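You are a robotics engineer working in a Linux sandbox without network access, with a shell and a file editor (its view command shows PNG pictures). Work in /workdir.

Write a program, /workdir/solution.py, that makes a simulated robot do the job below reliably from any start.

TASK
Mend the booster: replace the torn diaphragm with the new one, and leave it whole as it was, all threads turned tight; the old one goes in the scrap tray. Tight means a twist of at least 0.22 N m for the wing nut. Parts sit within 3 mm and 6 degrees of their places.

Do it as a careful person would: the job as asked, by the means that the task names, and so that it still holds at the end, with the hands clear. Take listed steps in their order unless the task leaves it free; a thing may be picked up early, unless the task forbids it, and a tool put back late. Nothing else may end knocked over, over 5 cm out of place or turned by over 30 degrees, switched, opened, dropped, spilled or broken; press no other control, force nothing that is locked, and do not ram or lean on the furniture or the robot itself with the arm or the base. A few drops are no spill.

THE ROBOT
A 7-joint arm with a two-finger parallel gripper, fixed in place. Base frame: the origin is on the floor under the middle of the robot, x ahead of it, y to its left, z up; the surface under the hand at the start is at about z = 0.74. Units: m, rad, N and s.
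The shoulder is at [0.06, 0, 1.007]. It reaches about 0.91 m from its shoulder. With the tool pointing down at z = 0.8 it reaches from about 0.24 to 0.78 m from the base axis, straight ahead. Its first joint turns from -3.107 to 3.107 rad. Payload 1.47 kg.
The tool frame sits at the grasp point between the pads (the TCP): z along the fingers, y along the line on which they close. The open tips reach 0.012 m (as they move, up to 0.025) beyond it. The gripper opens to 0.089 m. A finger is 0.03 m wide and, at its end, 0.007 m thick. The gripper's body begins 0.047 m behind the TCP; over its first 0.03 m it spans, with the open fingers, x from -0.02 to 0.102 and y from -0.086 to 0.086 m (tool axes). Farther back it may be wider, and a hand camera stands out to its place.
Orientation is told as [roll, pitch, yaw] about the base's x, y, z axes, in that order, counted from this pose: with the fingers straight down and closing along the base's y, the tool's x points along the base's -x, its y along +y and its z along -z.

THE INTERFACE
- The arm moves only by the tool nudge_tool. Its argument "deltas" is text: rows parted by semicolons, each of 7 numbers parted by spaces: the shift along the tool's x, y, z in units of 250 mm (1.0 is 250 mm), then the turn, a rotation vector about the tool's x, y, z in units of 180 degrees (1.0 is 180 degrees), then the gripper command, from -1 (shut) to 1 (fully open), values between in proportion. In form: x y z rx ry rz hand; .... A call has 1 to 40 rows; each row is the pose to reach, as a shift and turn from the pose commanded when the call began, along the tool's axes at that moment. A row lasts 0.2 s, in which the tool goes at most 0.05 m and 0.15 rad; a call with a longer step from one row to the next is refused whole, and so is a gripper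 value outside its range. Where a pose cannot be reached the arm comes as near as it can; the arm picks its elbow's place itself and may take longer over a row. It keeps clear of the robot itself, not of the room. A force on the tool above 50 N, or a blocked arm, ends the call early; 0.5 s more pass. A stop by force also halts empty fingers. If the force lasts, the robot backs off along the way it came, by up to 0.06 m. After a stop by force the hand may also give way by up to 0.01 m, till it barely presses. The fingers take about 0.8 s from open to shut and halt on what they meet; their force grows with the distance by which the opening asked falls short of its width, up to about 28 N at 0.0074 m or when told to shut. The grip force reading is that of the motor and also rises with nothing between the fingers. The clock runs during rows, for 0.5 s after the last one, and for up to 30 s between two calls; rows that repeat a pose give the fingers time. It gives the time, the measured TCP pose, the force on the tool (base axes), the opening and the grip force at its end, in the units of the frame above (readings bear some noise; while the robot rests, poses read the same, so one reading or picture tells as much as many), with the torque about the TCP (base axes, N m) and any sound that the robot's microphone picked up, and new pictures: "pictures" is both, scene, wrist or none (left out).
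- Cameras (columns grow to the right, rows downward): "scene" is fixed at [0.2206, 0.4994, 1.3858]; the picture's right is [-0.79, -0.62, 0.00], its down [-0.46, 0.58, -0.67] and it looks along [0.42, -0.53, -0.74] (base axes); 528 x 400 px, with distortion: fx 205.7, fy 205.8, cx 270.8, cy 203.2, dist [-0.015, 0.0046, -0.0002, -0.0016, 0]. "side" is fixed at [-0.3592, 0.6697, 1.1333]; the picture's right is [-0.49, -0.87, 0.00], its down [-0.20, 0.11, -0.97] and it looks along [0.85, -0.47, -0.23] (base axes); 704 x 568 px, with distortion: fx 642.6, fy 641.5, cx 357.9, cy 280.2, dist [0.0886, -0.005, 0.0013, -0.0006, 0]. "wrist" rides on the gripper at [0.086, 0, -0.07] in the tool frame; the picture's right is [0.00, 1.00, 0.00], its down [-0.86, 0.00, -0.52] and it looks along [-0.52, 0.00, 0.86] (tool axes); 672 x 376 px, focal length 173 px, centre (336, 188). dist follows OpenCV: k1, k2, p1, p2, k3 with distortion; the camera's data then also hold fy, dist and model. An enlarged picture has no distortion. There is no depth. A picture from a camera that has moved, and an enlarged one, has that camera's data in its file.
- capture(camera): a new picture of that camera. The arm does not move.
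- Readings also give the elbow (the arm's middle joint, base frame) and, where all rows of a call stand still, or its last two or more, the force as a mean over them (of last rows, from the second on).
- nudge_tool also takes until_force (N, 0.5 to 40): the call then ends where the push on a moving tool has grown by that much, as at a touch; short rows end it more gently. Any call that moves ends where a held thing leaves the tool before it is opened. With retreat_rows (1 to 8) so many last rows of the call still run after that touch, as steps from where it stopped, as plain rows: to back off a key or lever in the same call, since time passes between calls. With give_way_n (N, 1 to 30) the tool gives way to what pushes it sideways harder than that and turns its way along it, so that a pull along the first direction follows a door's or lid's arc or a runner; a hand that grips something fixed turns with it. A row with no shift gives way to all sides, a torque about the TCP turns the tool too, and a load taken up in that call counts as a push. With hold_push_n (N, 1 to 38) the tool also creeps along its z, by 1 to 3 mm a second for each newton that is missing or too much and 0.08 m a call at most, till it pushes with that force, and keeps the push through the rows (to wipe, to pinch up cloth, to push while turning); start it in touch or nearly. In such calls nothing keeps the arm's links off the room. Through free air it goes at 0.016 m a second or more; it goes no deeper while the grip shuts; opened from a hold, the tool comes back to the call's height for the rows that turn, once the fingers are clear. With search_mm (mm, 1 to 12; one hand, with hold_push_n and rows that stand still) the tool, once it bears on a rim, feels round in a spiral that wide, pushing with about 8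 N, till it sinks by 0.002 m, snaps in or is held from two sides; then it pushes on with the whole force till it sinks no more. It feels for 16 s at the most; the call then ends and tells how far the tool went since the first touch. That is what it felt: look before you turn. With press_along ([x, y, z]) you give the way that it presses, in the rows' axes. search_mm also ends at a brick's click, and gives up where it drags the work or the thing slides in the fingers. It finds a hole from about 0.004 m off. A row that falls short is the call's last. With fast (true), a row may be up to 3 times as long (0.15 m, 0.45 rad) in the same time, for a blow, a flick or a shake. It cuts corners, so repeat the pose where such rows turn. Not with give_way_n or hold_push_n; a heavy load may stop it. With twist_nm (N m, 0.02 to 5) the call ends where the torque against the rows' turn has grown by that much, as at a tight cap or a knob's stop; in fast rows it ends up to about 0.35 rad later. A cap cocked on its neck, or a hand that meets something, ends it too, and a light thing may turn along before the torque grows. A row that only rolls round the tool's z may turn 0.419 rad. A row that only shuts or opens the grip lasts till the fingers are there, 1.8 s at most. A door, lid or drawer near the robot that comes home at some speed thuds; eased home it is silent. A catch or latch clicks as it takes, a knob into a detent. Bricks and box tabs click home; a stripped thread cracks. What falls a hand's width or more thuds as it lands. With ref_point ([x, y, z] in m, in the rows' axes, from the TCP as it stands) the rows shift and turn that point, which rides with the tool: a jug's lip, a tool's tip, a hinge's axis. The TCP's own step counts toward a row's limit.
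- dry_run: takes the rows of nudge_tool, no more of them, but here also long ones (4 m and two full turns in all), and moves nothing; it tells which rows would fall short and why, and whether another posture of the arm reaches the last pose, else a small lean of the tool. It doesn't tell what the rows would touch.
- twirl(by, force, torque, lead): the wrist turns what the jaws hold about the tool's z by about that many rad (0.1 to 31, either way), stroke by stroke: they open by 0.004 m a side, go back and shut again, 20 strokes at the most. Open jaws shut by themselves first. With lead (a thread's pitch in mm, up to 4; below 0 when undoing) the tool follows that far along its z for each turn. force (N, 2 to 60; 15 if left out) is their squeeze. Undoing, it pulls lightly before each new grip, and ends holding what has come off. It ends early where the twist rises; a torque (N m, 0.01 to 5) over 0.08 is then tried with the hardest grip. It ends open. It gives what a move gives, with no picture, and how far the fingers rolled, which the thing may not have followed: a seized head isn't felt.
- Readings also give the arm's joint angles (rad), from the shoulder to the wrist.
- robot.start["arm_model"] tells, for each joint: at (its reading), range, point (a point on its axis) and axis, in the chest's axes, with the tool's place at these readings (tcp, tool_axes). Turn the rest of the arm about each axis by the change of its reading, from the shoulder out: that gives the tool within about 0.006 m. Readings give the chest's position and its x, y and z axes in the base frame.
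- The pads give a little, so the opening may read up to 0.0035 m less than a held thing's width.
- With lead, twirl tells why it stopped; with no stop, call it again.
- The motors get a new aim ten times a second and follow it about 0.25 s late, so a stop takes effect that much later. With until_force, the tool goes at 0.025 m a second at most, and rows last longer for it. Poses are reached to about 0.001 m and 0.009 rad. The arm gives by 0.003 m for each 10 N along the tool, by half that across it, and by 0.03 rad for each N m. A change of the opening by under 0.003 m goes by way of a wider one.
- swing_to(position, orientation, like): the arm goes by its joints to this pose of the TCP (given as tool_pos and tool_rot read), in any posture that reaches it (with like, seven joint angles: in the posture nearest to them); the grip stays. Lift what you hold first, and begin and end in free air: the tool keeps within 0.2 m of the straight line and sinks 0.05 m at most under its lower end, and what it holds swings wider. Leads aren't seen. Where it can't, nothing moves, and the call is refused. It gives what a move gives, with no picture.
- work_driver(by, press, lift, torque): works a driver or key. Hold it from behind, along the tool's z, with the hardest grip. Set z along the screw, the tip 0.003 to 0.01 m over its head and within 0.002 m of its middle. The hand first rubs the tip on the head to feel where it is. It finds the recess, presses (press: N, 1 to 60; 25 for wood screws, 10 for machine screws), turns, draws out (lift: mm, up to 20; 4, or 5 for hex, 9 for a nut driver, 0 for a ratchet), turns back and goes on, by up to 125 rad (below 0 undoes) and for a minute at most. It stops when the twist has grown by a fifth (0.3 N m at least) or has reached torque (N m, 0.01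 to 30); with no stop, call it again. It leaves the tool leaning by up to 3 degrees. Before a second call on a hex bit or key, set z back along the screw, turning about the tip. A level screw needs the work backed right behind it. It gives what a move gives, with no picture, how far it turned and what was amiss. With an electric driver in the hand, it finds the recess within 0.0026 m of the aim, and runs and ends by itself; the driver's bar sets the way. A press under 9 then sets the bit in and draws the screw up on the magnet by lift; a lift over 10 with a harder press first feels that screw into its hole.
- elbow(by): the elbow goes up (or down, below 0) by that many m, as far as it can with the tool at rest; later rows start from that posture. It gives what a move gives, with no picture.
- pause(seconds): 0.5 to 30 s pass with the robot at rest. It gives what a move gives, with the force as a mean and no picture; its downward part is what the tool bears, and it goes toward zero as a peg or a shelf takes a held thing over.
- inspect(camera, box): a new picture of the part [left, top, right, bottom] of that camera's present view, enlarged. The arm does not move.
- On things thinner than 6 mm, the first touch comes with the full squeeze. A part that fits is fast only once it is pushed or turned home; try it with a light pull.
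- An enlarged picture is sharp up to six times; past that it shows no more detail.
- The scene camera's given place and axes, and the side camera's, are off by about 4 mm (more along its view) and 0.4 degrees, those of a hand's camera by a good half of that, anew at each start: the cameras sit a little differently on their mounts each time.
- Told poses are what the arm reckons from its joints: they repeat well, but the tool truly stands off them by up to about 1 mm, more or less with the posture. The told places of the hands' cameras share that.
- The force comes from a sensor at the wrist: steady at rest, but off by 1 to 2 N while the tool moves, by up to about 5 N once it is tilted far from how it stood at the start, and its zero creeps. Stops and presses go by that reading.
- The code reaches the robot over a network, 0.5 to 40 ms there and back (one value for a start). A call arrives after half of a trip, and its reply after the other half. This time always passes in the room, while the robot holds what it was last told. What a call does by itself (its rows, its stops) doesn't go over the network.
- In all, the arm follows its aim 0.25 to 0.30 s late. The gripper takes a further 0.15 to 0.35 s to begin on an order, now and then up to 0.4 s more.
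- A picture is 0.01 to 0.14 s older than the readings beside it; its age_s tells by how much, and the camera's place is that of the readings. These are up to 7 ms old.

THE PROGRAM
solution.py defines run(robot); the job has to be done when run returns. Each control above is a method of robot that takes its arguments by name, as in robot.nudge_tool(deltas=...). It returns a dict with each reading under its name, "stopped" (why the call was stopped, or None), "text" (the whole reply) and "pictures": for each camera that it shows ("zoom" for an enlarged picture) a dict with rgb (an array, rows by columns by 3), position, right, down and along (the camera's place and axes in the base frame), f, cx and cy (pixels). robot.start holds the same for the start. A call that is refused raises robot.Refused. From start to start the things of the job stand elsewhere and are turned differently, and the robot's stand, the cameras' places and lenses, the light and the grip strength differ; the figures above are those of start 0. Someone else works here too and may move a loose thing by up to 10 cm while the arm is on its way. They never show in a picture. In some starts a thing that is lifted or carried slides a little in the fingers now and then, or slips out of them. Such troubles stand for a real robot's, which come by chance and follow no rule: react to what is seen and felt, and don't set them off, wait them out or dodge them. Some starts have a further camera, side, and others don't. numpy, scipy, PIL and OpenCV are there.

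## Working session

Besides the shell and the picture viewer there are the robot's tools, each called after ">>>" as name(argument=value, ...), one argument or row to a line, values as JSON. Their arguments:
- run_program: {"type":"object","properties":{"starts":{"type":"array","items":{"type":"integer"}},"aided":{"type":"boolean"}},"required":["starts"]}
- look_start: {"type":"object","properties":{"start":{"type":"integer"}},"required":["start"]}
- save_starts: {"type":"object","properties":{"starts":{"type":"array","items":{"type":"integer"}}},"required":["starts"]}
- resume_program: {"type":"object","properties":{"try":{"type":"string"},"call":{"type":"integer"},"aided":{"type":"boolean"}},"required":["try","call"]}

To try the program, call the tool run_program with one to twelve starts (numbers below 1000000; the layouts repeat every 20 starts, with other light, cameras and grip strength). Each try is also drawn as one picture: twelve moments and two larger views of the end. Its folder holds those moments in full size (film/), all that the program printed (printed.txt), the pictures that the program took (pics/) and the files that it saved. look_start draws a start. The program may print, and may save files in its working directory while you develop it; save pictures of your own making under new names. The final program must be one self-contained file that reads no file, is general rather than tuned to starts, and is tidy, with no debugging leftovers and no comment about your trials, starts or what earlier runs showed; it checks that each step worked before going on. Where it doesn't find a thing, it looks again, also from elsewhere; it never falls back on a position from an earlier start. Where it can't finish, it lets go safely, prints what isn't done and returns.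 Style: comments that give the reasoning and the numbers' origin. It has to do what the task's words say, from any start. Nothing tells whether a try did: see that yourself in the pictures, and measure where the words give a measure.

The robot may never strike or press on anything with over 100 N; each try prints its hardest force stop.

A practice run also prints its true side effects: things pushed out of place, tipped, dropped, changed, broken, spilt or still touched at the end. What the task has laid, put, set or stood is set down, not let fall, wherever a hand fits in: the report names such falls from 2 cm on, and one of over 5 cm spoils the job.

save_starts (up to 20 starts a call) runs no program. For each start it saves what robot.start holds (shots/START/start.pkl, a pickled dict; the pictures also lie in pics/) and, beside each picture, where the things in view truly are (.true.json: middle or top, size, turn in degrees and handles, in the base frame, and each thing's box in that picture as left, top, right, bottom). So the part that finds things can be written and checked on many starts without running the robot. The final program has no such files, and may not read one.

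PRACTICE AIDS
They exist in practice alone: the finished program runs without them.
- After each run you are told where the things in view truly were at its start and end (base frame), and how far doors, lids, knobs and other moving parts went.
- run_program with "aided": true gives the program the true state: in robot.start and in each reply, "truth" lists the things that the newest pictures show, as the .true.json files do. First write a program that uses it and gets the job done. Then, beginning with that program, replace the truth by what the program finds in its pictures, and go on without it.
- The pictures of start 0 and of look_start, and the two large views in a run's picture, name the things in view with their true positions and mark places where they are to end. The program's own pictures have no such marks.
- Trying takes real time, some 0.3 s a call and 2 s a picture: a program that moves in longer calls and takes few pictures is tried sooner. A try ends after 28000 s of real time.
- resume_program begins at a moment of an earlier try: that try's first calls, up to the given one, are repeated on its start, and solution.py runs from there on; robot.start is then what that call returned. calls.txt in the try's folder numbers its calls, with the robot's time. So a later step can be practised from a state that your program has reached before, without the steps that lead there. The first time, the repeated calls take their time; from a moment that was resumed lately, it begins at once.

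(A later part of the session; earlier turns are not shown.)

```bash
cd /workdir && cat src/f_job.py | tail -n +331
```

```text
                options.append((cost, hand, width))
        for _, hand, width in sorted(options, key=lambda option: option[0]):
            opening = width + 12 * MM
            if (distance(hand_shape(round(opening / MM), True), hand, thing.shape, thing.pose) > 2 * MM
                    and self.clearance(hand, opening, thing) > self.least_room()):
                break
        else:
            return False
        self.travel(self.aloft(level(hand)), opening)
        arm.move(self.aloft(hand))
        arm.settle(raised(hand, 30 * MM))
        if not arm.glide(hand[2, 3]):
            raise Trouble("the fingers met something beside the fallen %s" % thing.name)
        arm.set_grip(0)
        if arm.opening < 5 * MM:
            raise Trouble("the fingers missed the fallen %s" % thing.name)
        self.lift(thing)
        self.come_up()
        return True

    def turning_places(self, thing):
        """Poses at which the leaning hand has room to set the held thing down, and the thing to tip over."""
        arm, lean = self.arm, self.best_lean(thing, self.in_hand, self.arm.load)[0]
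        fingers = hand_shape(round(arm.load / MM), True)
        height = -min(thing.shape.lowest(lean @ self.in_hand), fingers.lowest(lean) - 2.5 * MM)
        yaws = yaw_of(self.body.pose) + span(180, 15)[1:] * DEG
        for room, spot, yaw in itertools.product((1, 0.5, 0.2), self.spots(), yaws):
            hand = raised(pose(*spot, yaw) @ lean, height)
            # The wrist must not lean toward the shoulder, which would bring it low. It is to stay in front
            # of the pump, and short of the bench's ends, where the forearm meets nothing.
            x, y, _ = apply(inv(self.body.pose) @ hand, [0, 0, 0.3])
            below = apply(self.body.pose, [[x, self.bench.ahead * 0.12, 0]])
            if (self.bench.ahead * y > 0.11 and self.bench.covers(below)[0]
                    and (apply(hand, [0, 0, arm.wrist_up]) - arm.shoulder) @ hand[:3, 2] > -0.03
                    and arm.reaches(hand) and arm.reaches(self.aloft(level(hand)))):
                lands = at_height(thing.shape.toppled(hand @ self.in_hand), spot[2])
                if (all(self.has_room(thing, T, room) for T in (lands, hand @ self.in_hand))
                        and all(self.clearance(T, OPEN) > 12 * MM * room for T in (hand, level(hand)))):
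                    yield hand

    def turn_over(self, thing):
        """Set down a thing that was gripped as it fell, as nearly upright as the hand can lean."""
        arm = self.arm
        for hand in itertools.islice(apart(self.turning_places(thing)), 3):
            with contextlib.suppress(Short):
                self.travel(self.aloft(level(hand)))
                arm.move(self.aloft(hand))
                arm.settle(raised(hand, 20 * MM))
                arm.touch_down(hand[2, 3], beyond=MM)
            if np.linalg.norm((arm.pose - hand)[:3, 3]) < 8 * MM:
                self.release(20 * MM)
                thing.pose = at_height(thing.shape.toppled(thing.pose), self.level_of())
                return
            self.come_up()
        raise Trouble("the hand has no room to turn the %s over" % thing.name)

    def ways_out(self, thing):
        """Shifts that take a thing along the bench past everything else, those that end in most room first."""
        points, others, ways = apply(thing.pose, thing.shape.points), self.standing(thing), []
        on_rim = abs(thing.pose[2, 2]) < 0.35 and thing not in self.nuts

        def rooms(shift):
            return np.array([distance(thing.shape, pose(*shift) @ thing.pose, t.shape, t.pose) for t in others])

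        least = np.minimum(rooms(np.zeros(3)), 3 * MM) - 2.5 * MM
        for angle in span(180, 20)[1:] * DEG:
            way = np.array([np.cos(angle), np.sin(angle), 0])
            if on_rim and abs(way @ thing.pose[:3, 2]) < 0.95:    # it is to tip over, not to roll away
                continue
            for length in np.arange(0.01, 0.105, 0.01):
                room = rooms(length * way)
                if (room < least).any():
                    break
                room = min(room.min(), self.bench.depth_in(self.bench.bare, points + length * way).min(), 40 * MM)
                if room > 8 * MM and length > 0.025:
                    ways.append((length * way, room - 0.1 * length))
        return [shift for shift, _ in sorted(ways, key=score, reverse=True)]

    def drag_out(self, thing):
        """Draw a thing that the hand has no room to grip into the open, under the shut fingertips."""
        arm, points = self.arm, apply(thing.pose, thing.shape.points)
        middle = thing.shape.footing(thing.pose)[:3, 3]
        for shift in self.ways_out(thing)[:12] if middle[2] < self.level_of(20) else ():
            # Pulled by a point ahead of its middle, the thing follows straight.
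            spot = (middle + points[(points @ shift).argmax()]) / 2
            spot[2] = points[np.linalg.norm((points - spot)[:, :2], axis=1) < PAD, 2].max(initial=middle[2])
            for lean, yaw in grid((0, -15, -30), span(180, 30)[1:]) * DEG:
                start = pose(*spot, yaw_of(self.body.pose) + yaw) @ leaning(lean) @ pose(PAD * np.sin(-lean), 0, tip_reach(0))
                end = pose(*shift) @ start
                if all(arm.reaches(T) and arm.reaches(self.aloft(level(T))) and self.clearance(T, 0, thing) > 3 * MM
                       for T in (start, pose(*shift / 2) @ start, end)):
                    self.travel(self.aloft(level(start)), 0.0)
                    arm.move(self.aloft(start))
                    arm.move(raised(start, 20 * MM))
                    if arm.touch_down(start[2, 3] + 3 * MM, beyond=12 * MM):
                        arm.slide(shift)
                        thing.pose = pose(*shift) @ thing.pose
                    self.come_up()
                    return
        raise Trouble("the hand has no room to take the %s" % thing.name)

    # ---- the wing nuts ----

    def over_stud(self, nut, yaw):
        """The hand's pose for gripping a nut on its stud."""
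        return pose(*nut.seat[:2, 3], nut.pose[2, 3], yaw) @ nut.grasp()

    def regrip(self, nut, way):
        """Let go, turn back past the wings to make room for a stroke that way (1: undoing), and grip the hub again."""
        arm = self.arm
        start = self.over_stud(nut, yaw_of(level(arm.aim)))
        rows = [(arm.aim, NUT_ROOM), (start, NUT_ROOM)]
        if way * arm.wrist_at(arm.aim) < -0.8:
            rows += arm.rolls(start, -way * np.pi, 0, NUT_ROOM)
        arm.load = None
        if not arm.send(rows + [rows[-1], (rows[-1][0], 0)]) or abs(arm.opening - nut.width) > 3 * MM:
            raise Trouble("the fingers missed the %s" % nut.name)

    def turn_nut(self, nut, angle, rest=0, **options):
        """Turn the gripped nut (above 0: undoing) and follow its thread."""
        arm, before = self.arm, self.arm.aim
        rise = max(angle / (2 * np.pi) * PITCH, min(nut.seat[2, 3] - nut.pose[2, 3], 0))
        rows = arm.rolls(before, angle, rise, 0)
        arm.send(rows + rows[-1:] * rest, **options)
        turned = angle / 2 + wrap(yaw_of(inv(before) @ arm.aim) - angle / 2)
        nut.pose = raised(nut.pose @ pose(yaw=turned), rise * turned / angle)

    def stroke(self, nut, way, most=np.pi, **options):
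        """Turn the nut that way till the wrist stands a quarter turn from its middle."""
        room = np.pi / 2 + way * self.arm.wrist_at(self.arm.aim)
        self.turn_nut(nut, way * np.clip(room, 0.01, most), **options)

    def holds_to_thread(self):
        """Pull lightly. The arm gives by 1 mm for 2 N, so a nut on its thread stays, and a free one comes along."""
        arm = self.arm
        start, z, force = arm.aim, arm.pose[2, 3], arm.force[2]
        arm.follow([raised(start, 4 * MM)], rest=2)
        holds = arm.pose[2, 3] < z + 2 * MM and arm.force[2] < force - 2.5
        arm.follow([start])
        return holds

    def unscrew(self, nut):
        """Undo the gripped nut in half turns till it comes free."""
        arm = self.arm
        for _ in range(24):
            self.stroke(nut, 1)
            nut.pose = at_height(nut.pose, min(nut.pose[2, 3], self.level_of(THREAD_TOP)))
            start = arm.aim
            if nut.pose[2, 3] > self.level_of(THREAD_TOP - 0.6) and not self.holds_to_thread():
                # A nut may catch on the plain tip and stop the move, and come along all the same.
                arm.glide(start[2, 3] + 12 * MM, force=9)
                if arm.pose[2, 3] > start[2, 3] + 3 * MM:
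                    nut.pose = level(arm.pose) @ inv(nut.grasp())
                    return
                arm.follow([start])
            self.regrip(nut, 1)
        raise Trouble("the %s does not come off" % nut.name)

    def screw_on(self, nut):
        """Set the nut on its stud and run it down to the bar by counted turns.

        The bar rests on the head's boss alone, so a nut that went on till it met resistance would tip it."""
        arm = self.arm
        self.take(nut)
        self.insert(nut, STUD_TOP, THREAD_TOP)
        # The first half turn is made about the stud, leaning on it, however the nut lies in the fingers.
        axis, start = pose(*nut.seat[:2, 3]), raised(arm.aim, -1.5 * MM)
        arm.follow([axis @ pose(yaw=-k * np.pi / 23, z=-k * PITCH / 46) @ inv(axis) @ start for k in range(24)])
        nut.pose = pose(*nut.seat[:2, 3], self.level_of(THREAD_TOP) - PITCH / 2, yaw_of(level(arm.pose @ self.in_hand)))
        self.held, threaded = None, False
        for strokes in range(20):
            self.regrip(nut, -1)
            self.stroke(nut, -1, twist_nm=TIGHT)
            threaded = threaded or self.holds_to_thread()
            if not threaded and strokes == 2:
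                raise Trouble("the %s did not take the thread" % nut.name)
            if not threaded:
                nut.pose = at_height(nut.pose, self.level_of(THREAD_TOP))
            if nut.pose[2, 3] < nut.seat[2, 3] + PITCH / 2:
                arm.set_grip(NUT_ROOM)
                arm.move(self.aloft(arm.aim))
                return
        raise Trouble("the %s binds before it is down" % nut.name)

    def tighten(self, nut):
        """Turn the nut in small steps till it bears the twist with the hand at rest."""
        arm = self.arm
        self.go_over(nut, nut.pose)
        if not self.measure(nut, nut.pose, [1.6 * MM, 1.6 * MM, 1.6 * MM, 0, 0, 45 * DEG]):
            raise Trouble("the %s is not on its stud" % nut.name)
        hands = [self.over_stud(nut, yaw_of(nut.pose) + turn) for turn in (0, np.pi)]
        hand = min(hands, key=lambda T: abs(arm.wrist_at(T) + 0.6))
        self.travel(self.aloft(hand), NUT_ROOM)
        arm.settle(raised(hand, 26 * MM))
        if not arm.glide(hand[2, 3]):
            raise Trouble("the fingers met something beside the %s" % nut.name)
        zero = self.mean_twist()
        self.shut_on(nut)
        # The hub slips between the pads by 0.3 rad before the wings bear on them.
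        self.turn_nut(nut, -0.2)
        for _ in range(150):
            # The twist grows by about 0.5 N m a radian, and by 4 against a nut that is tight already.
            self.turn_nut(nut, -0.08 if arm.twist - zero < TIGHT - 0.1 else -0.04, rest=2)
            if arm.twist - zero > TIGHT - 0.05 and self.mean_twist() - zero > TIGHT:
                arm.set_grip(NUT_ROOM)
                arm.move(self.aloft(arm.aim))
                return
            if arm.wrist_at(arm.aim) > arm.WRIST_ROOM - 0.2:
                self.regrip(nut, -1)
        raise Trouble("the %s does not get tight" % nut.name)

    def mean_twist(self):
        """The mean of four readings; single ones scatter by 0.07 N m while the wings bear on the pads."""
        return np.mean([self.arm.twist] + [self.robot.pause(seconds=0.5)["wrist_torque"][2] for _ in range(3)])

    # ---- the whole ----

    def let_go(self):
        """After trouble: set down what is held, open the fingers and come clear."""
        arm = self.arm
        if self.held and arm.load:
            arm.glide(self.aloft(arm.aim)[2, 3], force=15)
            self.park(self.held)
        elif self.held:
            # The search for a fallen thing starts straight below the fingers.
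            thing, self.held = self.held, None
            thing.pose = at_height(level(arm.pose @ self.in_hand), self.level_of())
            if thing.on_pump():
                thing.pose = at_height(thing.seat, self.level_of(THREAD_TOP)) if thing in self.nuts else thing.seat
        arm.set_grip(min(max(arm.opening + 9 * MM, 30 * MM), OPEN))
        if self.body.pose is not None:
            self.come_up()

    def stand_clear(self):
        place = self.body.pose[:3, 3] + [0, 0, 0.3]
        place[:2] += 0.25 * (self.arm.shoulder - place)[:2]
        self.travel(pose(*place, self.handy_yaws(place)[0]))

    def steps(self):
        first, second = self.nuts
        return ([("look round", self.survey)]
                + [("take off the " + t.name, functools.partial(self.take_off, t))
                   for t in (first, second, self.bar, self.head, self.plate)]
                + [("put the torn diaphragm in the tray", functools.partial(self.scrap, self.old))]
                + [("put on the " + t.name, functools.partial(self.put_on, t))
                   for t in (self.new, self.plate, self.head, self.bar)]
                + [("screw on the " + t.name, functools.partial(self.screw_on, t)) for t in self.nuts]
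                + [("tighten the " + t.name, functools.partial(self.tighten, t)) for t in (first, second, first)]
                + [("stand clear", self.stand_clear)])


def run(robot):
    job = Job(robot)
    todo = job.steps()
    while todo and job.setbacks < 6:
        name, action = todo[0]
        try:
            if job.setbacks:
                job.let_go()
            action()
            todo, job.setbacks = todo[1:], 0
        except (Trouble, robot.Refused) as why:
            print("Could not %s: %s" % (name, why))
            job.setbacks += 1
    if todo:
        with contextlib.suppress(Trouble, robot.Refused):
            job.let_go()
        print("Not done: " + "; ".join(name for name, _ in todo))
    else:
        print("The booster is mended.")
```

```bash
cd /workdir && cat src/a_geometry.py src/b_models.py
```

```text
"""Mend the booster: replace its torn diaphragm with the new one.

The pump is a stack on two studs: diaphragm, valve plate, head, clamp bar and two wing nuts.
The robot takes the stack apart, sets the parts on bare places of the bench, lays the torn
diaphragm in the tray, builds the stack up again with the new one, and tightens the nuts.

Things are found with the hand camera alone, by fitting the outlines of simple solids to its
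pictures. Each part is looked at before it is gripped, again in the fingers before it is put
down, and once more afterwards. Every last approach is made on guard, by force. A step that
fails raises Trouble; the hand then lets go safely and the step starts anew with a fresh look.
"""

import contextlib
import copy
import functools
import itertools

import cv2
import numpy as np
from scipy.spatial import ConvexHull
from scipy.spatial.transform import Rotation

MM = 0.001
DEG = np.pi / 180


# --------------------------------------------------------------------------------------
# Poses are 4 x 4 matrices.
# --------------------------------------------------------------------------------------

def pose(x=0.0, y=0.0, z=0.0, yaw=0.0):
    c, s = np.cos(yaw), np.sin(yaw)
    return np.array([[c, -s, 0, x], [s, c, 0, y], [0, 0, 1, z], [0, 0, 0, 1.0]])


def step(six):
    """The pose of a shift and a rotation vector; many of them give many poses."""
    six = np.asarray(six, float)
    out = np.zeros(six.shape[:-1] + (4, 4))
    out[..., :3, :3] = Rotation.from_rotvec(six[..., 3:]).as_matrix()
    out[..., :3, 3] = six[..., :3]
    out[..., 3, 3] = 1
    return out


def unstep(T):
    return np.r_[T[:3, 3], Rotation.from_matrix(T[:3, :3]).as_rotvec()]


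def inv(T):
    return np.linalg.inv(T)


def apply(T, points):
    return np.asarray(points) @ T[:3, :3].T + T[:3, 3]


def raised(T, by):
    return pose(z=by) @ T


def at_height(T, z):
    return raised(T, z - T[2, 3])


def yaw_of(T):
    return np.arctan2(T[1, 0], T[0, 0])


def tilt_of(T):
    return np.arccos(np.clip(T[2, 2], -1, 1))


def level(T):
    """The upright pose nearest to T."""
    return pose(*T[:3, 3], np.arctan2(T[1, 0] - T[0, 1], T[0, 0] + T[1, 1]))


def leaning(angle):
    """A turn about y; above 0 it lifts the hand's camera."""
    return step([0, 0, 0, 0, angle, 0])


def gap(A, B):
    """How far apart two poses are, seen from above."""
    return float(np.hypot(*(A[:2, 3] - B[:2, 3])))


def apart(poses, least=0.08):
    """Those of the poses that do not lie near an earlier one."""
    given = []
    for T in poses:
        if all(gap(T, other) > least for other in given):
            given.append(T)
            yield T


def wrap(angle, period=2 * np.pi):
    return (angle + period / 2) % period - period / 2


def grid(*axes):
    return np.stack(np.meshgrid(*axes, indexing="ij"), -1).reshape(-1, len(axes))


def span(half, pitch):
    n = int(round(half / pitch))
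    return np.arange(-n, n + 1) * pitch


# --------------------------------------------------------------------------------------
# Shapes serve both to fit outlines to pictures and to keep the hand clear of things.
# --------------------------------------------------------------------------------------

def ring(r, z, x=0.0, y=0.0):
    n = 4 * int(np.clip(r, 4, 12))
    a = np.arange(n) * 2 * np.pi / n
    return np.c_[x + r * np.cos(a), y + r * np.sin(a), np.full(n, float(z))]


def lathe(*profile, x=0.0, y=0.0):
    """A round solid from its (radius, height) pairs."""
    return np.vstack([ring(r, z, x, y) for r, z in profile])


def block(xs, ys, zs):
    return grid(xs, ys, zs).astype(float)


def rounded(half_x, half_y, r, z):
    """The outline of a rectangle with round corners."""
    a = np.radians([q + k for q in (0, 90, 180, 270) for k in (1, 22, 45, 68, 89)])
    x, y = np.cos(a), np.sin(a)
    return np.c_[np.sign(x) * (half_x - r) + r * x, np.sign(y) * (half_y - r) + r * y, np.full(len(a), float(z))]


def both(*clouds):
    """Each cloud of points, and the same half a turn round."""
    return [c * s for c in clouds for s in ([1, 1, 1], [-1, -1, 1])]


class Shape:
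    """Convex solids (point clouds) with closed lines and coloured spots on them, all given in mm.

    contrast: how much brighter its "light" spots are than its "dark" ones. paint: its colour, if it has but one."""

    def __init__(self, solids, lines=(), tints=None, contrast=1.0, paint=None, pitch=1.5):
        self.solids, self.lines, self.contrast, self.paint = list(solids), list(lines), contrast, paint
        self.tints = {name: np.asarray(spots, float) for name, spots in (tints or {}).items()}
        self.corners = np.vstack(self.solids) * MM
        self.radius = np.hypot(*self.corners[:, :2].T).max()
        self.planes, edges = [], []
        for cloud in self.solids:
            hull = ConvexHull(cloud)
            normals = hull.equations[:, :3]
            self.planes.append(np.unique(np.round(hull.equations * [1, 1, 1, MM], 7), axis=0))
            for i, k in itertools.product(range(len(normals)), range(3)):
                j = hull.neighbors[i, k]
                if j > i and normals[i] @ normals[j] < 0.9999:
                    edges.append((*cloud[np.delete(hull.simplices[i], k)], normals[i], normals[j]))
        for line in self.lines:
            edges += [(a, b, np.zeros(3), np.zeros(3)) for a, b in zip(line, np.roll(line, 1, 0))]
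        rows = []
        for a, b, left, right in edges:
            length = np.linalg.norm(b - a)
            n = max(1, int(round(length / pitch)))
            rows += [np.r_[(a + (b - a) * (k + 0.5) / n) * MM, (b - a) / n * MM, left, right] for k in range(n)]
        rows = np.array(rows)
        # An edge shows only where no other solid lies against it or covers it.
        at, out = rows[:, :3], 0.3 * MM
        beside = [at + out * (a - 0.3 * b) for a, b in ((rows[:, 6:9], rows[:, 9:]), (rows[:, 9:], rows[:, 6:9]))]
        covered = np.minimum(*map(self.distance, beside)) < -0.01 * MM
        rows = rows[~covered & (self.distance(at) > -0.2 * MM)]
        self.points, self.runs, self.left, self.right = np.split(rows, 4, axis=1)

    def seen_from(self, T):
        """The same shape in other axes, in which its pose is T."""
        moved, turn = copy.copy(self), T[:3, :3].T
        moved.corners, moved.points = apply(T, self.corners), apply(T, self.points)
        moved.runs, moved.left, moved.right = self.runs @ turn, self.left @ turn, self.right @ turn
        moved.planes = [p @ inv(T) for p in self.planes]
        moved.tints = {name: apply(T, spots * MM) / MM for name, spots in self.tints.items()}
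        return moved

    def lowest(self, T):
        return (self.corners @ T[2, :3]).min() + T[2, 3]

    def footing(self, T):
        """The upright pose right under the middle of the shape at T."""
        corners = apply(T, self.corners)
        return pose(*(corners.min(0) + corners.max(0))[:2] / 2, self.lowest(T))

    def toppled(self, T):
        """Where the shape comes to lie when it tips from T onto its underside."""
        corners = apply(T, self.corners)
        pivot = corners[corners[:, 2].argmin()]
        return pose(*pivot, yaw_of(level(T))) @ pose(*-apply(inv(T), pivot)[:2])

    def distance(self, points):
        """A lower bound of the distance from each point to the shape; below 0 inside."""
        return np.min([(points @ p[:, :3].T + p[:, 3]).max(1) for p in self.planes], axis=0)

    def hides(self, points, eye, skin=0.15 * MM):
        """Which points the shape, less a thin skin, hides from the eye."""
        hidden = np.zeros(len(points), bool)
        for p in self.planes:
            start = points @ p[:, :3].T + p[:, 3] + skin
            rate = (eye - points) @ p[:, :3].T + 1e-12
            cross = -start / rate
            enter = np.where(rate < 0, cross, 0).max(1).clip(0, None)
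            leave = np.where(rate > 0, cross, 1).min(1).clip(None, 1)
            hidden |= enter < leave
        return hidden

    def outline(self, eye):
        """Which edge points show from the eye: silhouettes, folds of over 35 degrees, and lines."""
        ray = eye - self.points
        left, right = (ray * self.left).sum(1), (ray * self.right).sum(1)
        fold = (self.left * self.right).sum(1) < np.cos(35 * DEG)
        shown = np.flatnonzero((left * right < 0) | (fold & (left >= 0) & (right >= 0)))
        return shown[~self.hides(self.points[shown], eye)]
# --------------------------------------------------------------------------------------
# The things and the hand. Sizes (mm) were measured by fitting outlines to close pictures
# taken from several sides. Each thing's origin is the middle of its underside, and its
# x runs along the line of the studs.
# --------------------------------------------------------------------------------------

STUD = 36          # the studs stand this far to either side of the pump's axis
STUD_TOP = 158.8
PISTONS = np.array([(13 * np.cos(a), 13 * np.sin(a)) for a in np.radians([90, 210, 330])])


def lugs(low, high):
    return both(lathe((8.5, low), (8.5, high), x=STUD), block((22, STUD), (-7, 7), (low, high)))


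def barb(*profile):
    return lathe(*profile)[:, [0, 2, 1]] + [0, 0, 9.7]


def diaphragm(colour, contrast):
    on, between = np.c_[PISTONS, [18] * 3], np.c_[-1.3 * PISTONS, [18] * 3]
    return Shape([lathe((26, 6.4), (26, 16.6), (25, 17.5), (23, 18)), lathe((16, 0), (16, 6.4))],
                 [ring(6.55, 18, x, y) for x, y in PISTONS], {colour: on, "light": on, "dark": between}, contrast)


def joined(*placed, **looks):
    """One shape from (shape, x, z) triples."""
    return Shape([solid + [x, 0, z] for shape, x, z in placed for solid in shape.solids],
                 [line + [x, 0, z] for shape, x, z in placed for line in shape.lines], **looks)


BODY = Shape([block((-69.8, 69.8), (-54.8, 54.8), (0, 5.7)), lathe((28.5, 5.7), (28.5, 78.5))]
             + both(*(lathe((7.2, 5.7), (7.2, 7.7), x=57, y=y) for y in (-42, 42)),
                    block((26, 44.7), (-9, 9), (62.8, 75)),
                    lathe((3, 75), (3, STUD_TOP - 1.3), (2, STUD_TOP), x=STUD)),
             [ring(17.1, 78.5)], pitch=2.5)

NEW_DIAPHRAGM = diaphragm("white", contrast=1.0)     # white pistons on black
OLD_DIAPHRAGM = diaphragm("ochre", contrast=0.15)    # ochre pistons on brown

VALVES = [(x, y, 14) for x in (-13, 13) for y in (-9, 9)]
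PLATE = Shape([lathe((26, 0), (26, 14))] + lugs(3, 11),
              both(ring(3.65, 11, STUD)) + [ring(r, 14) for r in (5.55, 22.1, 23.6)]
              + [ring(5.55, z, x, y) for x, y, z in VALVES], tints={"red": VALVES})

HEAD = Shape([lathe((26, 0), (26, 15.7), (23.5, 18.2), (19, 20.9), (14, 22)), lathe((14, 16), (14, 31.8))]
             + lugs(0.6, 8.6) + both(barb((7.6, 22), (7.6, 33.5)), barb((5.7, 33.5), (5.7, 39), (4.3, 46))),
             both(ring(3.65, 8.6, STUD)),
             tints={"red": [(0, y, 12) for y in (31, 36, 41)], "blue": [(0, -y, 12) for y in (31, 36, 41)]})

BAR = Shape([block((-46.9, 46.9), (-9.9, 9.9), (0, 10))], both(ring(3.85, 10, STUD)))

WING = np.array([(x, y, z) for y in (-1.8, 1.8)
                 for x, z in ((6, 2), (11, 3), (18, 12), (17.4, 20.3), (13.4, 21.3), (6.8, 11.4))])
NUT = Shape([lathe((7.55, 0), (7.55, 10.3), (6.95, 11.4))] + both(WING), [ring(3.4, 11.4)], pitch=1.0)

# Of the smooth tray only the silhouette shows; its walls matter to the fingers alone.
TRAY = Shape(both(block((-64, 64), (47.5, 50.5), (0, 24)), block((62.5, 66), (-49, 49), (0, 24)))
             + [block((-63, 63), (-48, 48), (0, 4))], pitch=3)
TRAY_OUTLINE = Shape([np.vstack([rounded(66.5 - inset, 51 - inset, 12.5 - inset, z)
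                                 for inset, z in ((2, 0), (0, 21), (0.6, 22.5), (1.8, 23.3), (3, 23.5))])],
                     pitch=3, tints={"red": np.c_[grid((-48, 0, 48), (-34, 34)), [12] * 6]}, paint="red")
TRAY_FLOOR = 4 * MM

# Heights of the parts' undersides over the bench when the pump is whole.
SEATS = {"diaphragm": 72, "plate": 90, "head": 104, "bar": 136, "nut": 146}
WHOLE_PUMP = joined((BODY, 0, 0), (OLD_DIAPHRAGM, 0, SEATS["diaphragm"]), (PLATE, 0, SEATS["plate"]),
                    (HEAD, 0, SEATS["head"]), (BAR, 0, SEATS["bar"]), pitch=2.5,
                    tints={"blue": [(x, y, 6) for x in (-62, -40, 40, 62) for y in (-28, 28)]
                           + [(x, y, 6) for x in (-30, 0, 30) for y in (-47, 47)]})

# The hand's frame is the tool's, turned upright: z points up, the jaws close along y, and
# the camera stands out on the -x side.
FLIP = np.diag([-1.0, 1, -1, 1])
OPEN = 0.0888


def tip_reach(opening):
    """How far the fingertips reach beyond the TCP; the fingers swing on links of 55 mm."""
    def swing(width):
        return np.sqrt(0.055 ** 2 - (width / 2 - 0.0089) ** 2)
    return 0.012 + swing(opening) - swing(OPEN)


@functools.lru_cache(None)
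def hand_shape(opening_mm, whole):
    """The fingers and the palm, which hide things from the camera; if whole, also the rest of the hand."""
    y, tip, share = opening_mm / 2, -tip_reach(opening_mm * MM) / MM, opening_mm * MM / OPEN
    link = np.vstack([block((-14, 14), (y + 3, y + 19), (tip + 38, tip + 52)),
                      block((-14, 14), (52 + 34 * share,), (37 + 28 * share,)), block((-14, 14), (12, 50), (70,))])
    solids = both(block((-15.5, 15.5), (y, y + 6.5), (tip, tip + 40)),
                  block((-10, 10), (y + 6, y + 14), (tip + 9, tip + 45)), link)
    solids.append(np.vstack([block((-22, 22), (-51, 51), (45,)), block((-37, 37), (-51, 51), (150,))]))
    if whole:
        solids += [block((33, 56), (-25, 25), (80, 116)), block((-110, -75), (-13, 13), (63, 96)),
                   block((-85, -37), (-13, 13), (88, 125)), lathe((45, 150), (45, 295))]
    return Shape(solids, pitch=6)


OPEN_HAND = hand_shape(round(OPEN / MM), True)
```

```bash
cd /workdir && cat src/c_vision.py src/d_arm.py
```

```text
# --------------------------------------------------------------------------------------
# Vision: outlines of the shapes, fitted to the edges in the hand camera's pictures.
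# --------------------------------------------------------------------------------------

DARK = 20.0        # grey levels added before taking ratios, so that grain in the dark counts little
FAINT = 0.03       # a change of brightness per pixel that is as likely wood grain as an edge
GRAIN = 0.05       # the same for the coarse search, per width of its blur
FINE = 0.6 * MM    # how closely the shapes match the things
ROUGH = 10 * MM    # the same where only the paint is followed, which fades on a thing's dark side
# From logarithms of red, green and blue to 0 (not that colour) .. 1. The bench has r - g up to 0.2.
# Old pistons have r - b of 0.32 or more, new ones of 0.12 or less.
TINTS = {"red": lambda r, g, b: (r - g - 0.3) / 0.2, "blue": lambda r, g, b: (b - r - 0.05) / 0.2,
         "ochre": lambda r, g, b: (r - b - 0.18) / 0.1, "white": lambda r, g, b: (b - r + 0.28) / 0.1}


def score(found):
    """Of a pose and how well it fits, the latter."""
    return found[1]


def sample(image, pixels):
    """The image at rows of pixel places; nought outside it."""
    pixels = np.ascontiguousarray(pixels, np.float32)
    parts = np.array_split(pixels, len(pixels) // 30000 + 1)
    return np.concatenate([cv2.remap(image, part, None, cv2.INTER_LINEAR) for part in parts])


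class View:
    """One picture of the hand camera, white-balanced, with the hand's pose at the time."""

    def __init__(self, picture, hand, opening, mount, white):
        self.smooth = cv2.GaussianBlur((picture["rgb"] / white).astype(np.float32), (0, 0), 0.9)
        self.f, self.centre = picture["f"], np.array([picture["cx"], picture["cy"]])
        self.hand, self.camera = hand, hand @ mount
        self.fingers = (hand_shape(round(opening / MM), False), hand)

    def image_for(self, shape):
        """The picture; for a thing of one colour only where that colour is, which leaves out folds and shadows."""
        if shape.paint is None:
            return self.smooth
        tint = TINTS[shape.paint](*np.log(self.smooth + 5).transpose(2, 0, 1))
        return cv2.merge([100 + 100 * np.clip(tint, 0, 1)] * 3)

    def pixels(self, points):
        """Where points, given in the camera's axes, lie in the picture."""
        return self.centre + self.f * points[..., :2] / np.maximum(points[..., 2:], 1e-3)

    def project(self, points):
        return self.pixels(apply(inv(self.camera), points))

    def inside(self, pixels, margin=2):
        return ((pixels >= margin) & (pixels < np.array(self.smooth.shape[1::-1]) - 1 - margin)).all(-1)

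    def free_sight(self, points, blockers=()):
        """Which points of the room lie in the picture with neither the hand nor a blocker before them."""
        seen = self.inside(self.project(points))
        for shape, T in (self.fingers, *blockers):
            back = inv(T)
            seen[seen] = ~shape.hides(apply(back, points[seen]), apply(back, self.camera[:3, 3]), skin=-0.3 * MM)
        return seen

    def outline(self, shape, T, blockers=()):
        shown = shape.outline(apply(inv(T), self.camera[:3, 3]))
        return shown[self.free_sight(apply(T, shape.points[shown]), blockers)]

    def share_seen(self, shape, T, blockers):
        return len(self.outline(shape, T, blockers)) / max(len(shape.outline(apply(inv(T), self.camera[:3, 3]))), 1)

    def edges_near(self, shape, shown, to_camera, reach):
        """Look across each outline point for the likeliest edge within reach (m).

        Gives the normals, the places found, each point's share of the outline's length,
        how clear its edge is (0 to 1), and the size of a pixel (m)."""
        points = apply(to_camera, shape.points[shown])
        at = self.pixels(points)
        run = self.pixels(apply(to_camera, shape.points[shown] + shape.runs[shown])) - at
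        length = np.linalg.norm(run, axis=1) + 1e-9
        along = run / length[:, None]
        normal = along[:, ::-1] * [1, -1]
        pixel = np.median(points[:, 2]) / self.f
        wide = max(reach / pixel, 1.5)
        offsets = span(wide + 1.5, 0.5)
        line = at[:, None] + offsets[:, None] * normal[:, None]
        image = self.image_for(shape)
        profile = np.mean([sample(image, line + k * along[:, None]) for k in (-1.5, 0, 1.5)], axis=0)
        slope = np.linalg.norm(profile[:, 2:] - profile[:, :-2], axis=2)
        contrast = slope / (profile[:, 1:-1].mean(2) + DARK)
        before, here, after = slope[:, :-2], slope[:, 1:-1], slope[:, 2:]
        clear = contrast[:, 1:-1] ** 2 / (contrast[:, 1:-1] ** 2 + FAINT ** 2) * ((here >= before) & (here > after))
        best = (clear * np.exp(-0.5 * (offsets[2:-2] / (0.7 * wide)) ** 2)).argmax(1)
        a, b, c, clear = (v[np.arange(len(best)), best] for v in (before, here, after, clear))
        offset = offsets[2:-2][best] + np.clip(0.25 * (a - c) / np.minimum(a - 2 * b + c, -1e-6), -0.25, 0.25)
        return normal, at + offset[:, None] * normal, length / length.sum(), clear, pixel

    def directions(self, shape, blur):
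        """Each pixel's edge direction as a doubled-angle vector: long at a clear edge, short in clutter."""
        light = np.log(cv2.GaussianBlur(self.image_for(shape), (0, 0), 0.4 * blur) + DARK)
        gx, gy = (cv2.Sobel(light, cv2.CV_32F, *order) * blur / 8 for order in ((1, 0), (0, 1)))
        xx, yy, xy = (cv2.GaussianBlur(v.sum(2), (0, 0), 0.7 * blur) for v in (gx * gx, gy * gy, gx * gy))
        return np.dstack([yy - xx, -2 * xy]) / (xx + yy + GRAIN ** 2)[..., None]

    def tint_match(self, shape, poses):
        """How well (0 to 1) the picture has the shape's colours where each pose puts them."""
        to_camera = (inv(self.camera) @ poses).astype(np.float32)
        match, light = np.ones(len(poses)), {}
        for name, spots in shape.tints.items():
            at = self.pixels(spots * MM @ to_camera[:, :3, :3].transpose(0, 2, 1) + to_camera[:, None, :3, 3])
            r, g, b = np.log(sample(self.smooth, at) + 5).transpose(2, 0, 1)
            if name in TINTS:
                match = np.minimum(match, np.clip(TINTS[name](r, g, b), 0, 1).mean(1))
            else:
                light[name] = np.median(g, axis=1)
                match *= self.inside(at).all(1)
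        if light:
            match = np.minimum(match, np.clip((light["light"] - light["dark"]) / shape.contrast, 0, 1))
        return match

    def scan(self, shape, poses, pitch, blockers=None):
        """Score (-1 to 1) poses that lie about pitch (m) apart by how well the outline runs along edges.

        With blockers, even an empty list, what they and the fingers hide is left out."""
        to_camera = (inv(self.camera) @ poses).astype(np.float32)
        field = self.directions(shape, max(0.6 * pitch * self.f / np.median(to_camera[:, 2, 3]), 1.0))
        # Poses that are seen from about the same side share one outline.
        eyes = -np.einsum("nji,nj->ni", to_camera[:, :3, :3], to_camera[:, :3, 3])
        sides = np.round(4 * eyes / np.linalg.norm(eyes, axis=1, keepdims=True)) @ [1, 9, 81]
        scores = np.full(len(poses), -1.0)
        for side in np.unique(sides):
            group = np.flatnonzero(sides == side)
            typical = group[np.linalg.norm(eyes[group] - eyes[group].mean(0), axis=1).argmin()]
            shown = shape.outline(eyes[typical]) if blockers is None else self.outline(shape, poses[typical], blockers)
            if len(shown) < 12:
                continue
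            length = np.cumsum(np.linalg.norm(shape.runs[shown], axis=1))
            shown = shown[np.searchsorted(length, np.linspace(0, length[-1], 122)[1:-1])]
            points, runs = shape.points[shown].astype(np.float32), shape.runs[shown].astype(np.float32)
            for chunk in np.array_split(group, len(group) // 2000 + 1):
                turn = to_camera[chunk, :3, :3].transpose(0, 2, 1)
                p, t = points @ turn + to_camera[chunk, None, :3, 3], runs @ turn
                dx, dy = (t[..., k] * p[..., 2] - p[..., k] * t[..., 2] for k in (0, 1))
                found = sample(field, self.pixels(p))
                scores[chunk] = ((found[..., 0] * (dx * dx - dy * dy) + found[..., 1] * 2 * dx * dy)
                                 / (dx * dx + dy * dy + 1e-20)).mean(1)
        return scores

    def candidates(self, shape, poses, pitch, count):
        """The likeliest few of many poses, each at a place of its own."""
        poses = poses[self.inside(self.project(poses[:, :3, 3]))]
        match = self.tint_match(shape, poses) if len(poses) else np.zeros(0)
        poses, match = poses[match > 0.3], match[match > 0.3]
        if not len(poses):
            return []
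        return peaks(poses, self.scan(shape, poses, pitch) + 0.3 * match, count, 4 * pitch)

    def locate(self, shape, T, slack, blockers=(), tries=4):
        """The shape's pose within slack of T (along and about its own axes), and how well (0 to 1) it fits."""
        slack = np.array(slack, float)
        lever = np.r_[1, 1, 1, [0.6 * shape.radius] * 3]
        left, guesses = slack * lever, [T]
        for pitch in np.array([3.2, 1.6, 0.8]) * MM:
            if left.max() > 2.5 * pitch or pitch < MM:
                steps = step(grid(*(span(half, pitch) for half in left)) / lever)
                poses = np.concatenate([guess @ steps for guess in guesses])
                scores = self.scan(shape, poses, pitch, blockers) + 0.2 * self.tint_match(shape, poses)
                guesses = peaks(poses, scores + 1, tries, 2.5 * pitch, lever[3])
                left = np.minimum(left, 1.5 * pitch)

        def refined(guess):
            U, support, _ = fit(shape, [self], guess, np.minimum(slack, 2 * MM / lever), 1.2 * MM, blockers)
            return U, support * min(1.0, 0.3 + 2 * self.tint_match(shape, U[None])[0])

        # The coarse score is blunt along the line of sight, so the fine fit has the last word.
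        expected, found = refined(T), max(map(refined, guesses), key=score, default=(T, 0))
        return found if found[1] > expected[1] + 0.02 else expected


def peaks(poses, scores, count, apart, lever=0.0):
    """The best-scoring few poses that lie well apart; a turn counts as its arc at the lever's end."""
    best, scores = [], scores.copy()
    while len(best) < count and scores.max() > 0:
        best.append(poses[scores.argmax()])
        change = (poses - best[-1])[:, :3] * [0.7 * lever, 0.7 * lever, 0.7 * lever, 1]
        scores[np.linalg.norm(change, axis=(1, 2)) < apart] = 0
    return best


def fit(shape, views, T, slack, reach, blockers=(), mount_slack=(0,) * 6):
    """Move T till the shape's outline lies on the edges of all views.

    slack says how far T may be off along and about its own axes (0: not at all), reach
    how far off an edge may lie at first. With mount_slack the camera's mount is fitted too.
    Gives the pose, the share of the outline that has an edge, and the mount's correction."""
    slack = np.r_[slack, mount_slack]
    free = np.flatnonzero(slack)
    x = np.zeros(12)

    def to_camera(view, x):
        return inv(view.camera @ step(x[6:])) @ T @ step(x[:6])

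    support = 0.0
    for radius in [ROUGH] * 4 if shape.paint else np.r_[np.geomspace(reach, FINE, 4), FINE]:
        found = []
        for view in views:
            shown = view.outline(shape, view.camera @ to_camera(view, x), blockers)
            if len(shown) >= 12:
                found.append((view, shape.points[shown], *view.edges_near(shape, shown, to_camera(view, x), radius)))
        if not found:
            return T, 0.0, np.eye(4)

        def misses(x):
            return np.concatenate([((view.pixels(apply(to_camera(view, x), points)) - edge) * normal).sum(1) * pixel
                                   for view, points, normal, edge, _, _, pixel in found])

        share = np.concatenate([f[4] * f[5] for f in found])
        pixel = np.concatenate([np.full(len(f[1]), f[6]) for f in found])
        scatter = np.maximum(0.3 * radius, 0.5 * pixel)
        for _ in range(3):
            miss = misses(x)
            slopes = np.stack([(misses(x + 1e-5 * np.eye(12)[k]) - miss) / 1e-5 for k in free], 1)
            # Neighbouring points err alike, so an outline counts as some 40 measures.
            weight = 40 * share / scatter ** 2 / (1 + (miss / scatter) ** 2) ** 2
            prior = slack[free] ** -2.0
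            x[free] -= np.linalg.solve(slopes.T @ (slopes * weight[:, None]) + np.diag(prior),
                                       slopes.T @ (weight * miss) + prior * x[free])
        support = float(share @ np.exp(-0.5 * (misses(x) / (1.5 * scatter)) ** 2)) / len(found)
    return T @ step(x[:6]), support, step(x[6:])
# --------------------------------------------------------------------------------------
# The arm.
# --------------------------------------------------------------------------------------

class Trouble(Exception):
    """A step did not work."""


class Short(Trouble):
    """The arm fell short of a pose."""


class Arm:
    """Moves the hand. Rows count from the pose last commanded, so that pose is kept, as aim."""

    SHIFT, TURN, ROLL = 0.04, 0.14, 0.40    # per row, a little under the interface's limits
    TOUCH = 6.0                             # N; the reading is off by up to 2 N in motion
    WRIST_ROOM = 2.6                        # of the last joint's 3.05 rad; wrist_at errs by up to 0.4

    def __init__(self, robot):
        self.robot = robot
        self.note(robot.start)
        self.aim, self.grip = self.pose, OPEN
        self.load = None    # the opening at which a part is being held
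        model = robot.start["arm_model"]
        _, shoulder, _, elbow, _, wrist, last = np.array(model["point"])
        self.shoulder = shoulder @ np.array(robot.start["chest axes"]) + robot.start["chest position"]
        self.length = np.linalg.norm(elbow - shoulder) + np.linalg.norm(wrist - elbow)
        flange = -np.array(model["axis"][6])
        self.wrist_up = abs((wrist - model["tcp"]) @ flange)
        self.wrist_back = np.linalg.norm(np.cross(wrist - last, flange))

    def note(self, reply):
        self.pose = pose(*reply["tool_pos"])
        self.pose[:3, :3] = Rotation.from_euler("xyz", reply["tool_rot"]).as_matrix()
        self.force = np.array(reply.get("mean force") or reply["force"])
        self.twist, self.opening = reply["wrist_torque"][2], reply["opening"]
        self.wrist, self.elbow = reply["joint angles"][6], np.array(reply["elbow"])

    def bearing(self, T):
        return np.arctan2(*(T[:2, 3] - self.shoulder[:2])[::-1])

    def wrist_at(self, T):
        """About where the last joint stands at this pose: at 0 the camera points away from the shoulder."""
        return wrap(self.bearing(T) - yaw_of(level(T)) - np.pi)

    def reaches(self, T):
        flange = apply(T, [0, 0, self.wrist_up]) - self.shoulder
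        out = np.linalg.norm(np.cross(flange, T[:3, 2]))
        return (out > 0.22 and np.hypot(out - self.wrist_back, flange @ T[:3, 2]) < self.length - 2 * MM
                and abs(self.wrist_at(T)) < self.WRIST_ROOM)

    def raise_elbow(self):
        """From move to move the elbow drifts to one side, and would end up jammed against the robot's body."""
        if abs(apply(inv(pose(*self.shoulder, self.bearing(self.pose))), self.elbow)[1]) > 0.09:
            self.note(self.robot.elbow(by=0.3))

    def send(self, rows, **options):
        """Run rows of (pose, opening) in one call; True if nothing stopped it."""
        start, lines, before = self.aim, [], np.zeros(3)
        for T, opening in rows:
            six = unstep(inv(start @ FLIP) @ T @ FLIP)
            angle = np.linalg.norm(six[3:])
            if angle > 2 and six[3:] @ before < 0:    # at half a turn, keep to the way round taken so far
                six[3:] *= 1 - 2 * np.pi / angle
            before = six[3:]
            lines.append(" ".join("%.6f" % v for v in (*six[:3] / 0.25, *six[3:] / np.pi, 2 * opening / OPEN - 1)))
        reply = self.robot.nudge_tool(deltas=";".join(lines), **options)
        self.note(reply)
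        self.aim, self.grip = rows[-1]
        if reply["stopped"]:
            # A guarded move is straight up or down, and its aim stays on that line.
            self.aim = at_height(start, self.pose[2, 3]) if "row's line" in reply["stopped"] else self.pose
        if self.load and self.opening < self.load - 4 * MM:
            self.load = None
            raise Trouble("the part slipped out of the fingers")
        if "out of reach" in reply["text"]:
            self.aim = self.pose
            raise Short("the arm does not reach that far")
        return not reply["stopped"]

    def follow(self, poses, pace=SHIFT, rest=0, **options):
        """Go through the poses in rows of at most pace (m); True if nothing stopped the hand."""
        rows, last = [], self.aim
        for T, longest in zip(poses, np.broadcast_to(pace, len(poses))):
            six = unstep(inv(last) @ T)
            n = int(max(np.linalg.norm(six[:3]) / longest, np.linalg.norm(six[3:]) / self.TURN) + 0.999) or 1
            rows += [(last @ step(six * k / n), self.grip) for k in range(1, n + 1)]
            last = T
        # A row's rotation vector is ambiguous from half a turn on, and 21 rows turn by less than that.
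        most = 38 if "until_force" in options else 21
        calls = [rows[k:k + most] for k in range(0, len(rows), most)]
        calls[-1] = calls[-1] + rows[-1:] * rest
        return all(self.send(call, **options) for call in calls)

    def move(self, *poses):
        """Go through the poses in free air."""
        if not self.follow(poses, rest=1):
            raise Trouble("the hand met something on its way")
        # In free air the hand comes within 1.5 mm of its aim; a larger miss means that the aim was misjudged.
        miss = unstep(inv(self.aim) @ self.pose)
        if np.linalg.norm(miss[:3]) > 2.2 * MM or np.linalg.norm(miss[3:]) > 0.015:
            self.aim = self.pose

    def settle(self, target):
        """Reach a pose as well as the joints allow: they stick, and then move by about 1 mm."""
        self.move(target)
        for _ in range(2):
            miss = unstep(inv(self.pose) @ target)
            if np.linalg.norm(miss[:2]) < 0.7 * MM and np.linalg.norm(miss[3:]) < 0.008:
                break
            self.move(self.aim @ step(0.7 * miss))

    def line(self, target, count=12):
        """Even steps from the aim to the target, turning the way for which the wrist has room."""
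        here = self.wrist + wrap(self.wrist_at(self.aim) - self.wrist)
        turn = wrap(self.bearing(target) - self.bearing(self.aim)) - (self.wrist_at(target) - here)
        lean = unstep(pose(yaw=-turn) @ target @ inv(self.aim)) * [0, 0, 0, 1, 1, 1]
        poses = []
        for share in np.arange(1, count + 1) / count:
            poses.append(pose(yaw=share * turn) @ step(share * lean) @ self.aim)
            poses[-1][:3, 3] = (1 - share) * self.aim[:3, 3] + share * target[:3, 3]
        return poses

    def glide(self, z, force=TOUCH):
        """Go straight up or down to a height, on guard; True if the way was free."""
        return self.follow([at_height(self.aim, z)], pace=5 * MM, until_force=force)

    def touch_down(self, z, beyond=9 * MM):
        """Go down to where a touch is due at height z, the last of it slowly; True if something was touched."""
        near = min(z + 3 * MM, self.aim[2, 3])
        return not self.follow([at_height(self.aim, near), at_height(self.aim, z - beyond)],
                               pace=[4 * MM, 1 * MM], until_force=self.TOUCH)

    def feel_in(self):
        """Have the robot feel for the hole that the held part has just missed; True if the part sank in."""
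        down = (self.aim @ FLIP)[:3, :3].T @ [0, 0, -1]
        if not self.send([(self.aim, self.grip)] * 30, hold_push_n=8, search_mm=3.5, press_along=down.tolist()):
            return True
        self.aim = self.pose
        self.move(raised(self.aim, 8 * MM))
        return False

    def slide(self, shift):
        """Move sideways, slowly, bearing lightly on what is under the fingertips."""
        down = (self.aim @ FLIP)[:3, :3].T @ [0, 0, -1]
        rows = [(pose(*shift * share) @ self.aim, self.grip) for share in np.linspace(-0.2, 1, 38).clip(0, 1)]
        self.send(rows, hold_push_n=5, press_along=down.tolist())
        self.aim = self.pose

        """Open or shut the fingers; such a row lasts till they are there."""
        if opening > 0:
            self.load = None
        if abs(opening - self.grip) > 0.5 * MM:
            self.send([(self.aim, min(opening, OPEN))] * 3)

    def rolls(self, start, angle, rise, opening):
        """Rows that turn the hand about its own axis (above 0: anticlockwise from above) as it rises."""
        n = int(abs(angle) / self.ROLL) + 1
        return [(raised(start @ pose(yaw=angle * k / n), rise * k / n), opening) for k in range(1, n + 1)]
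```

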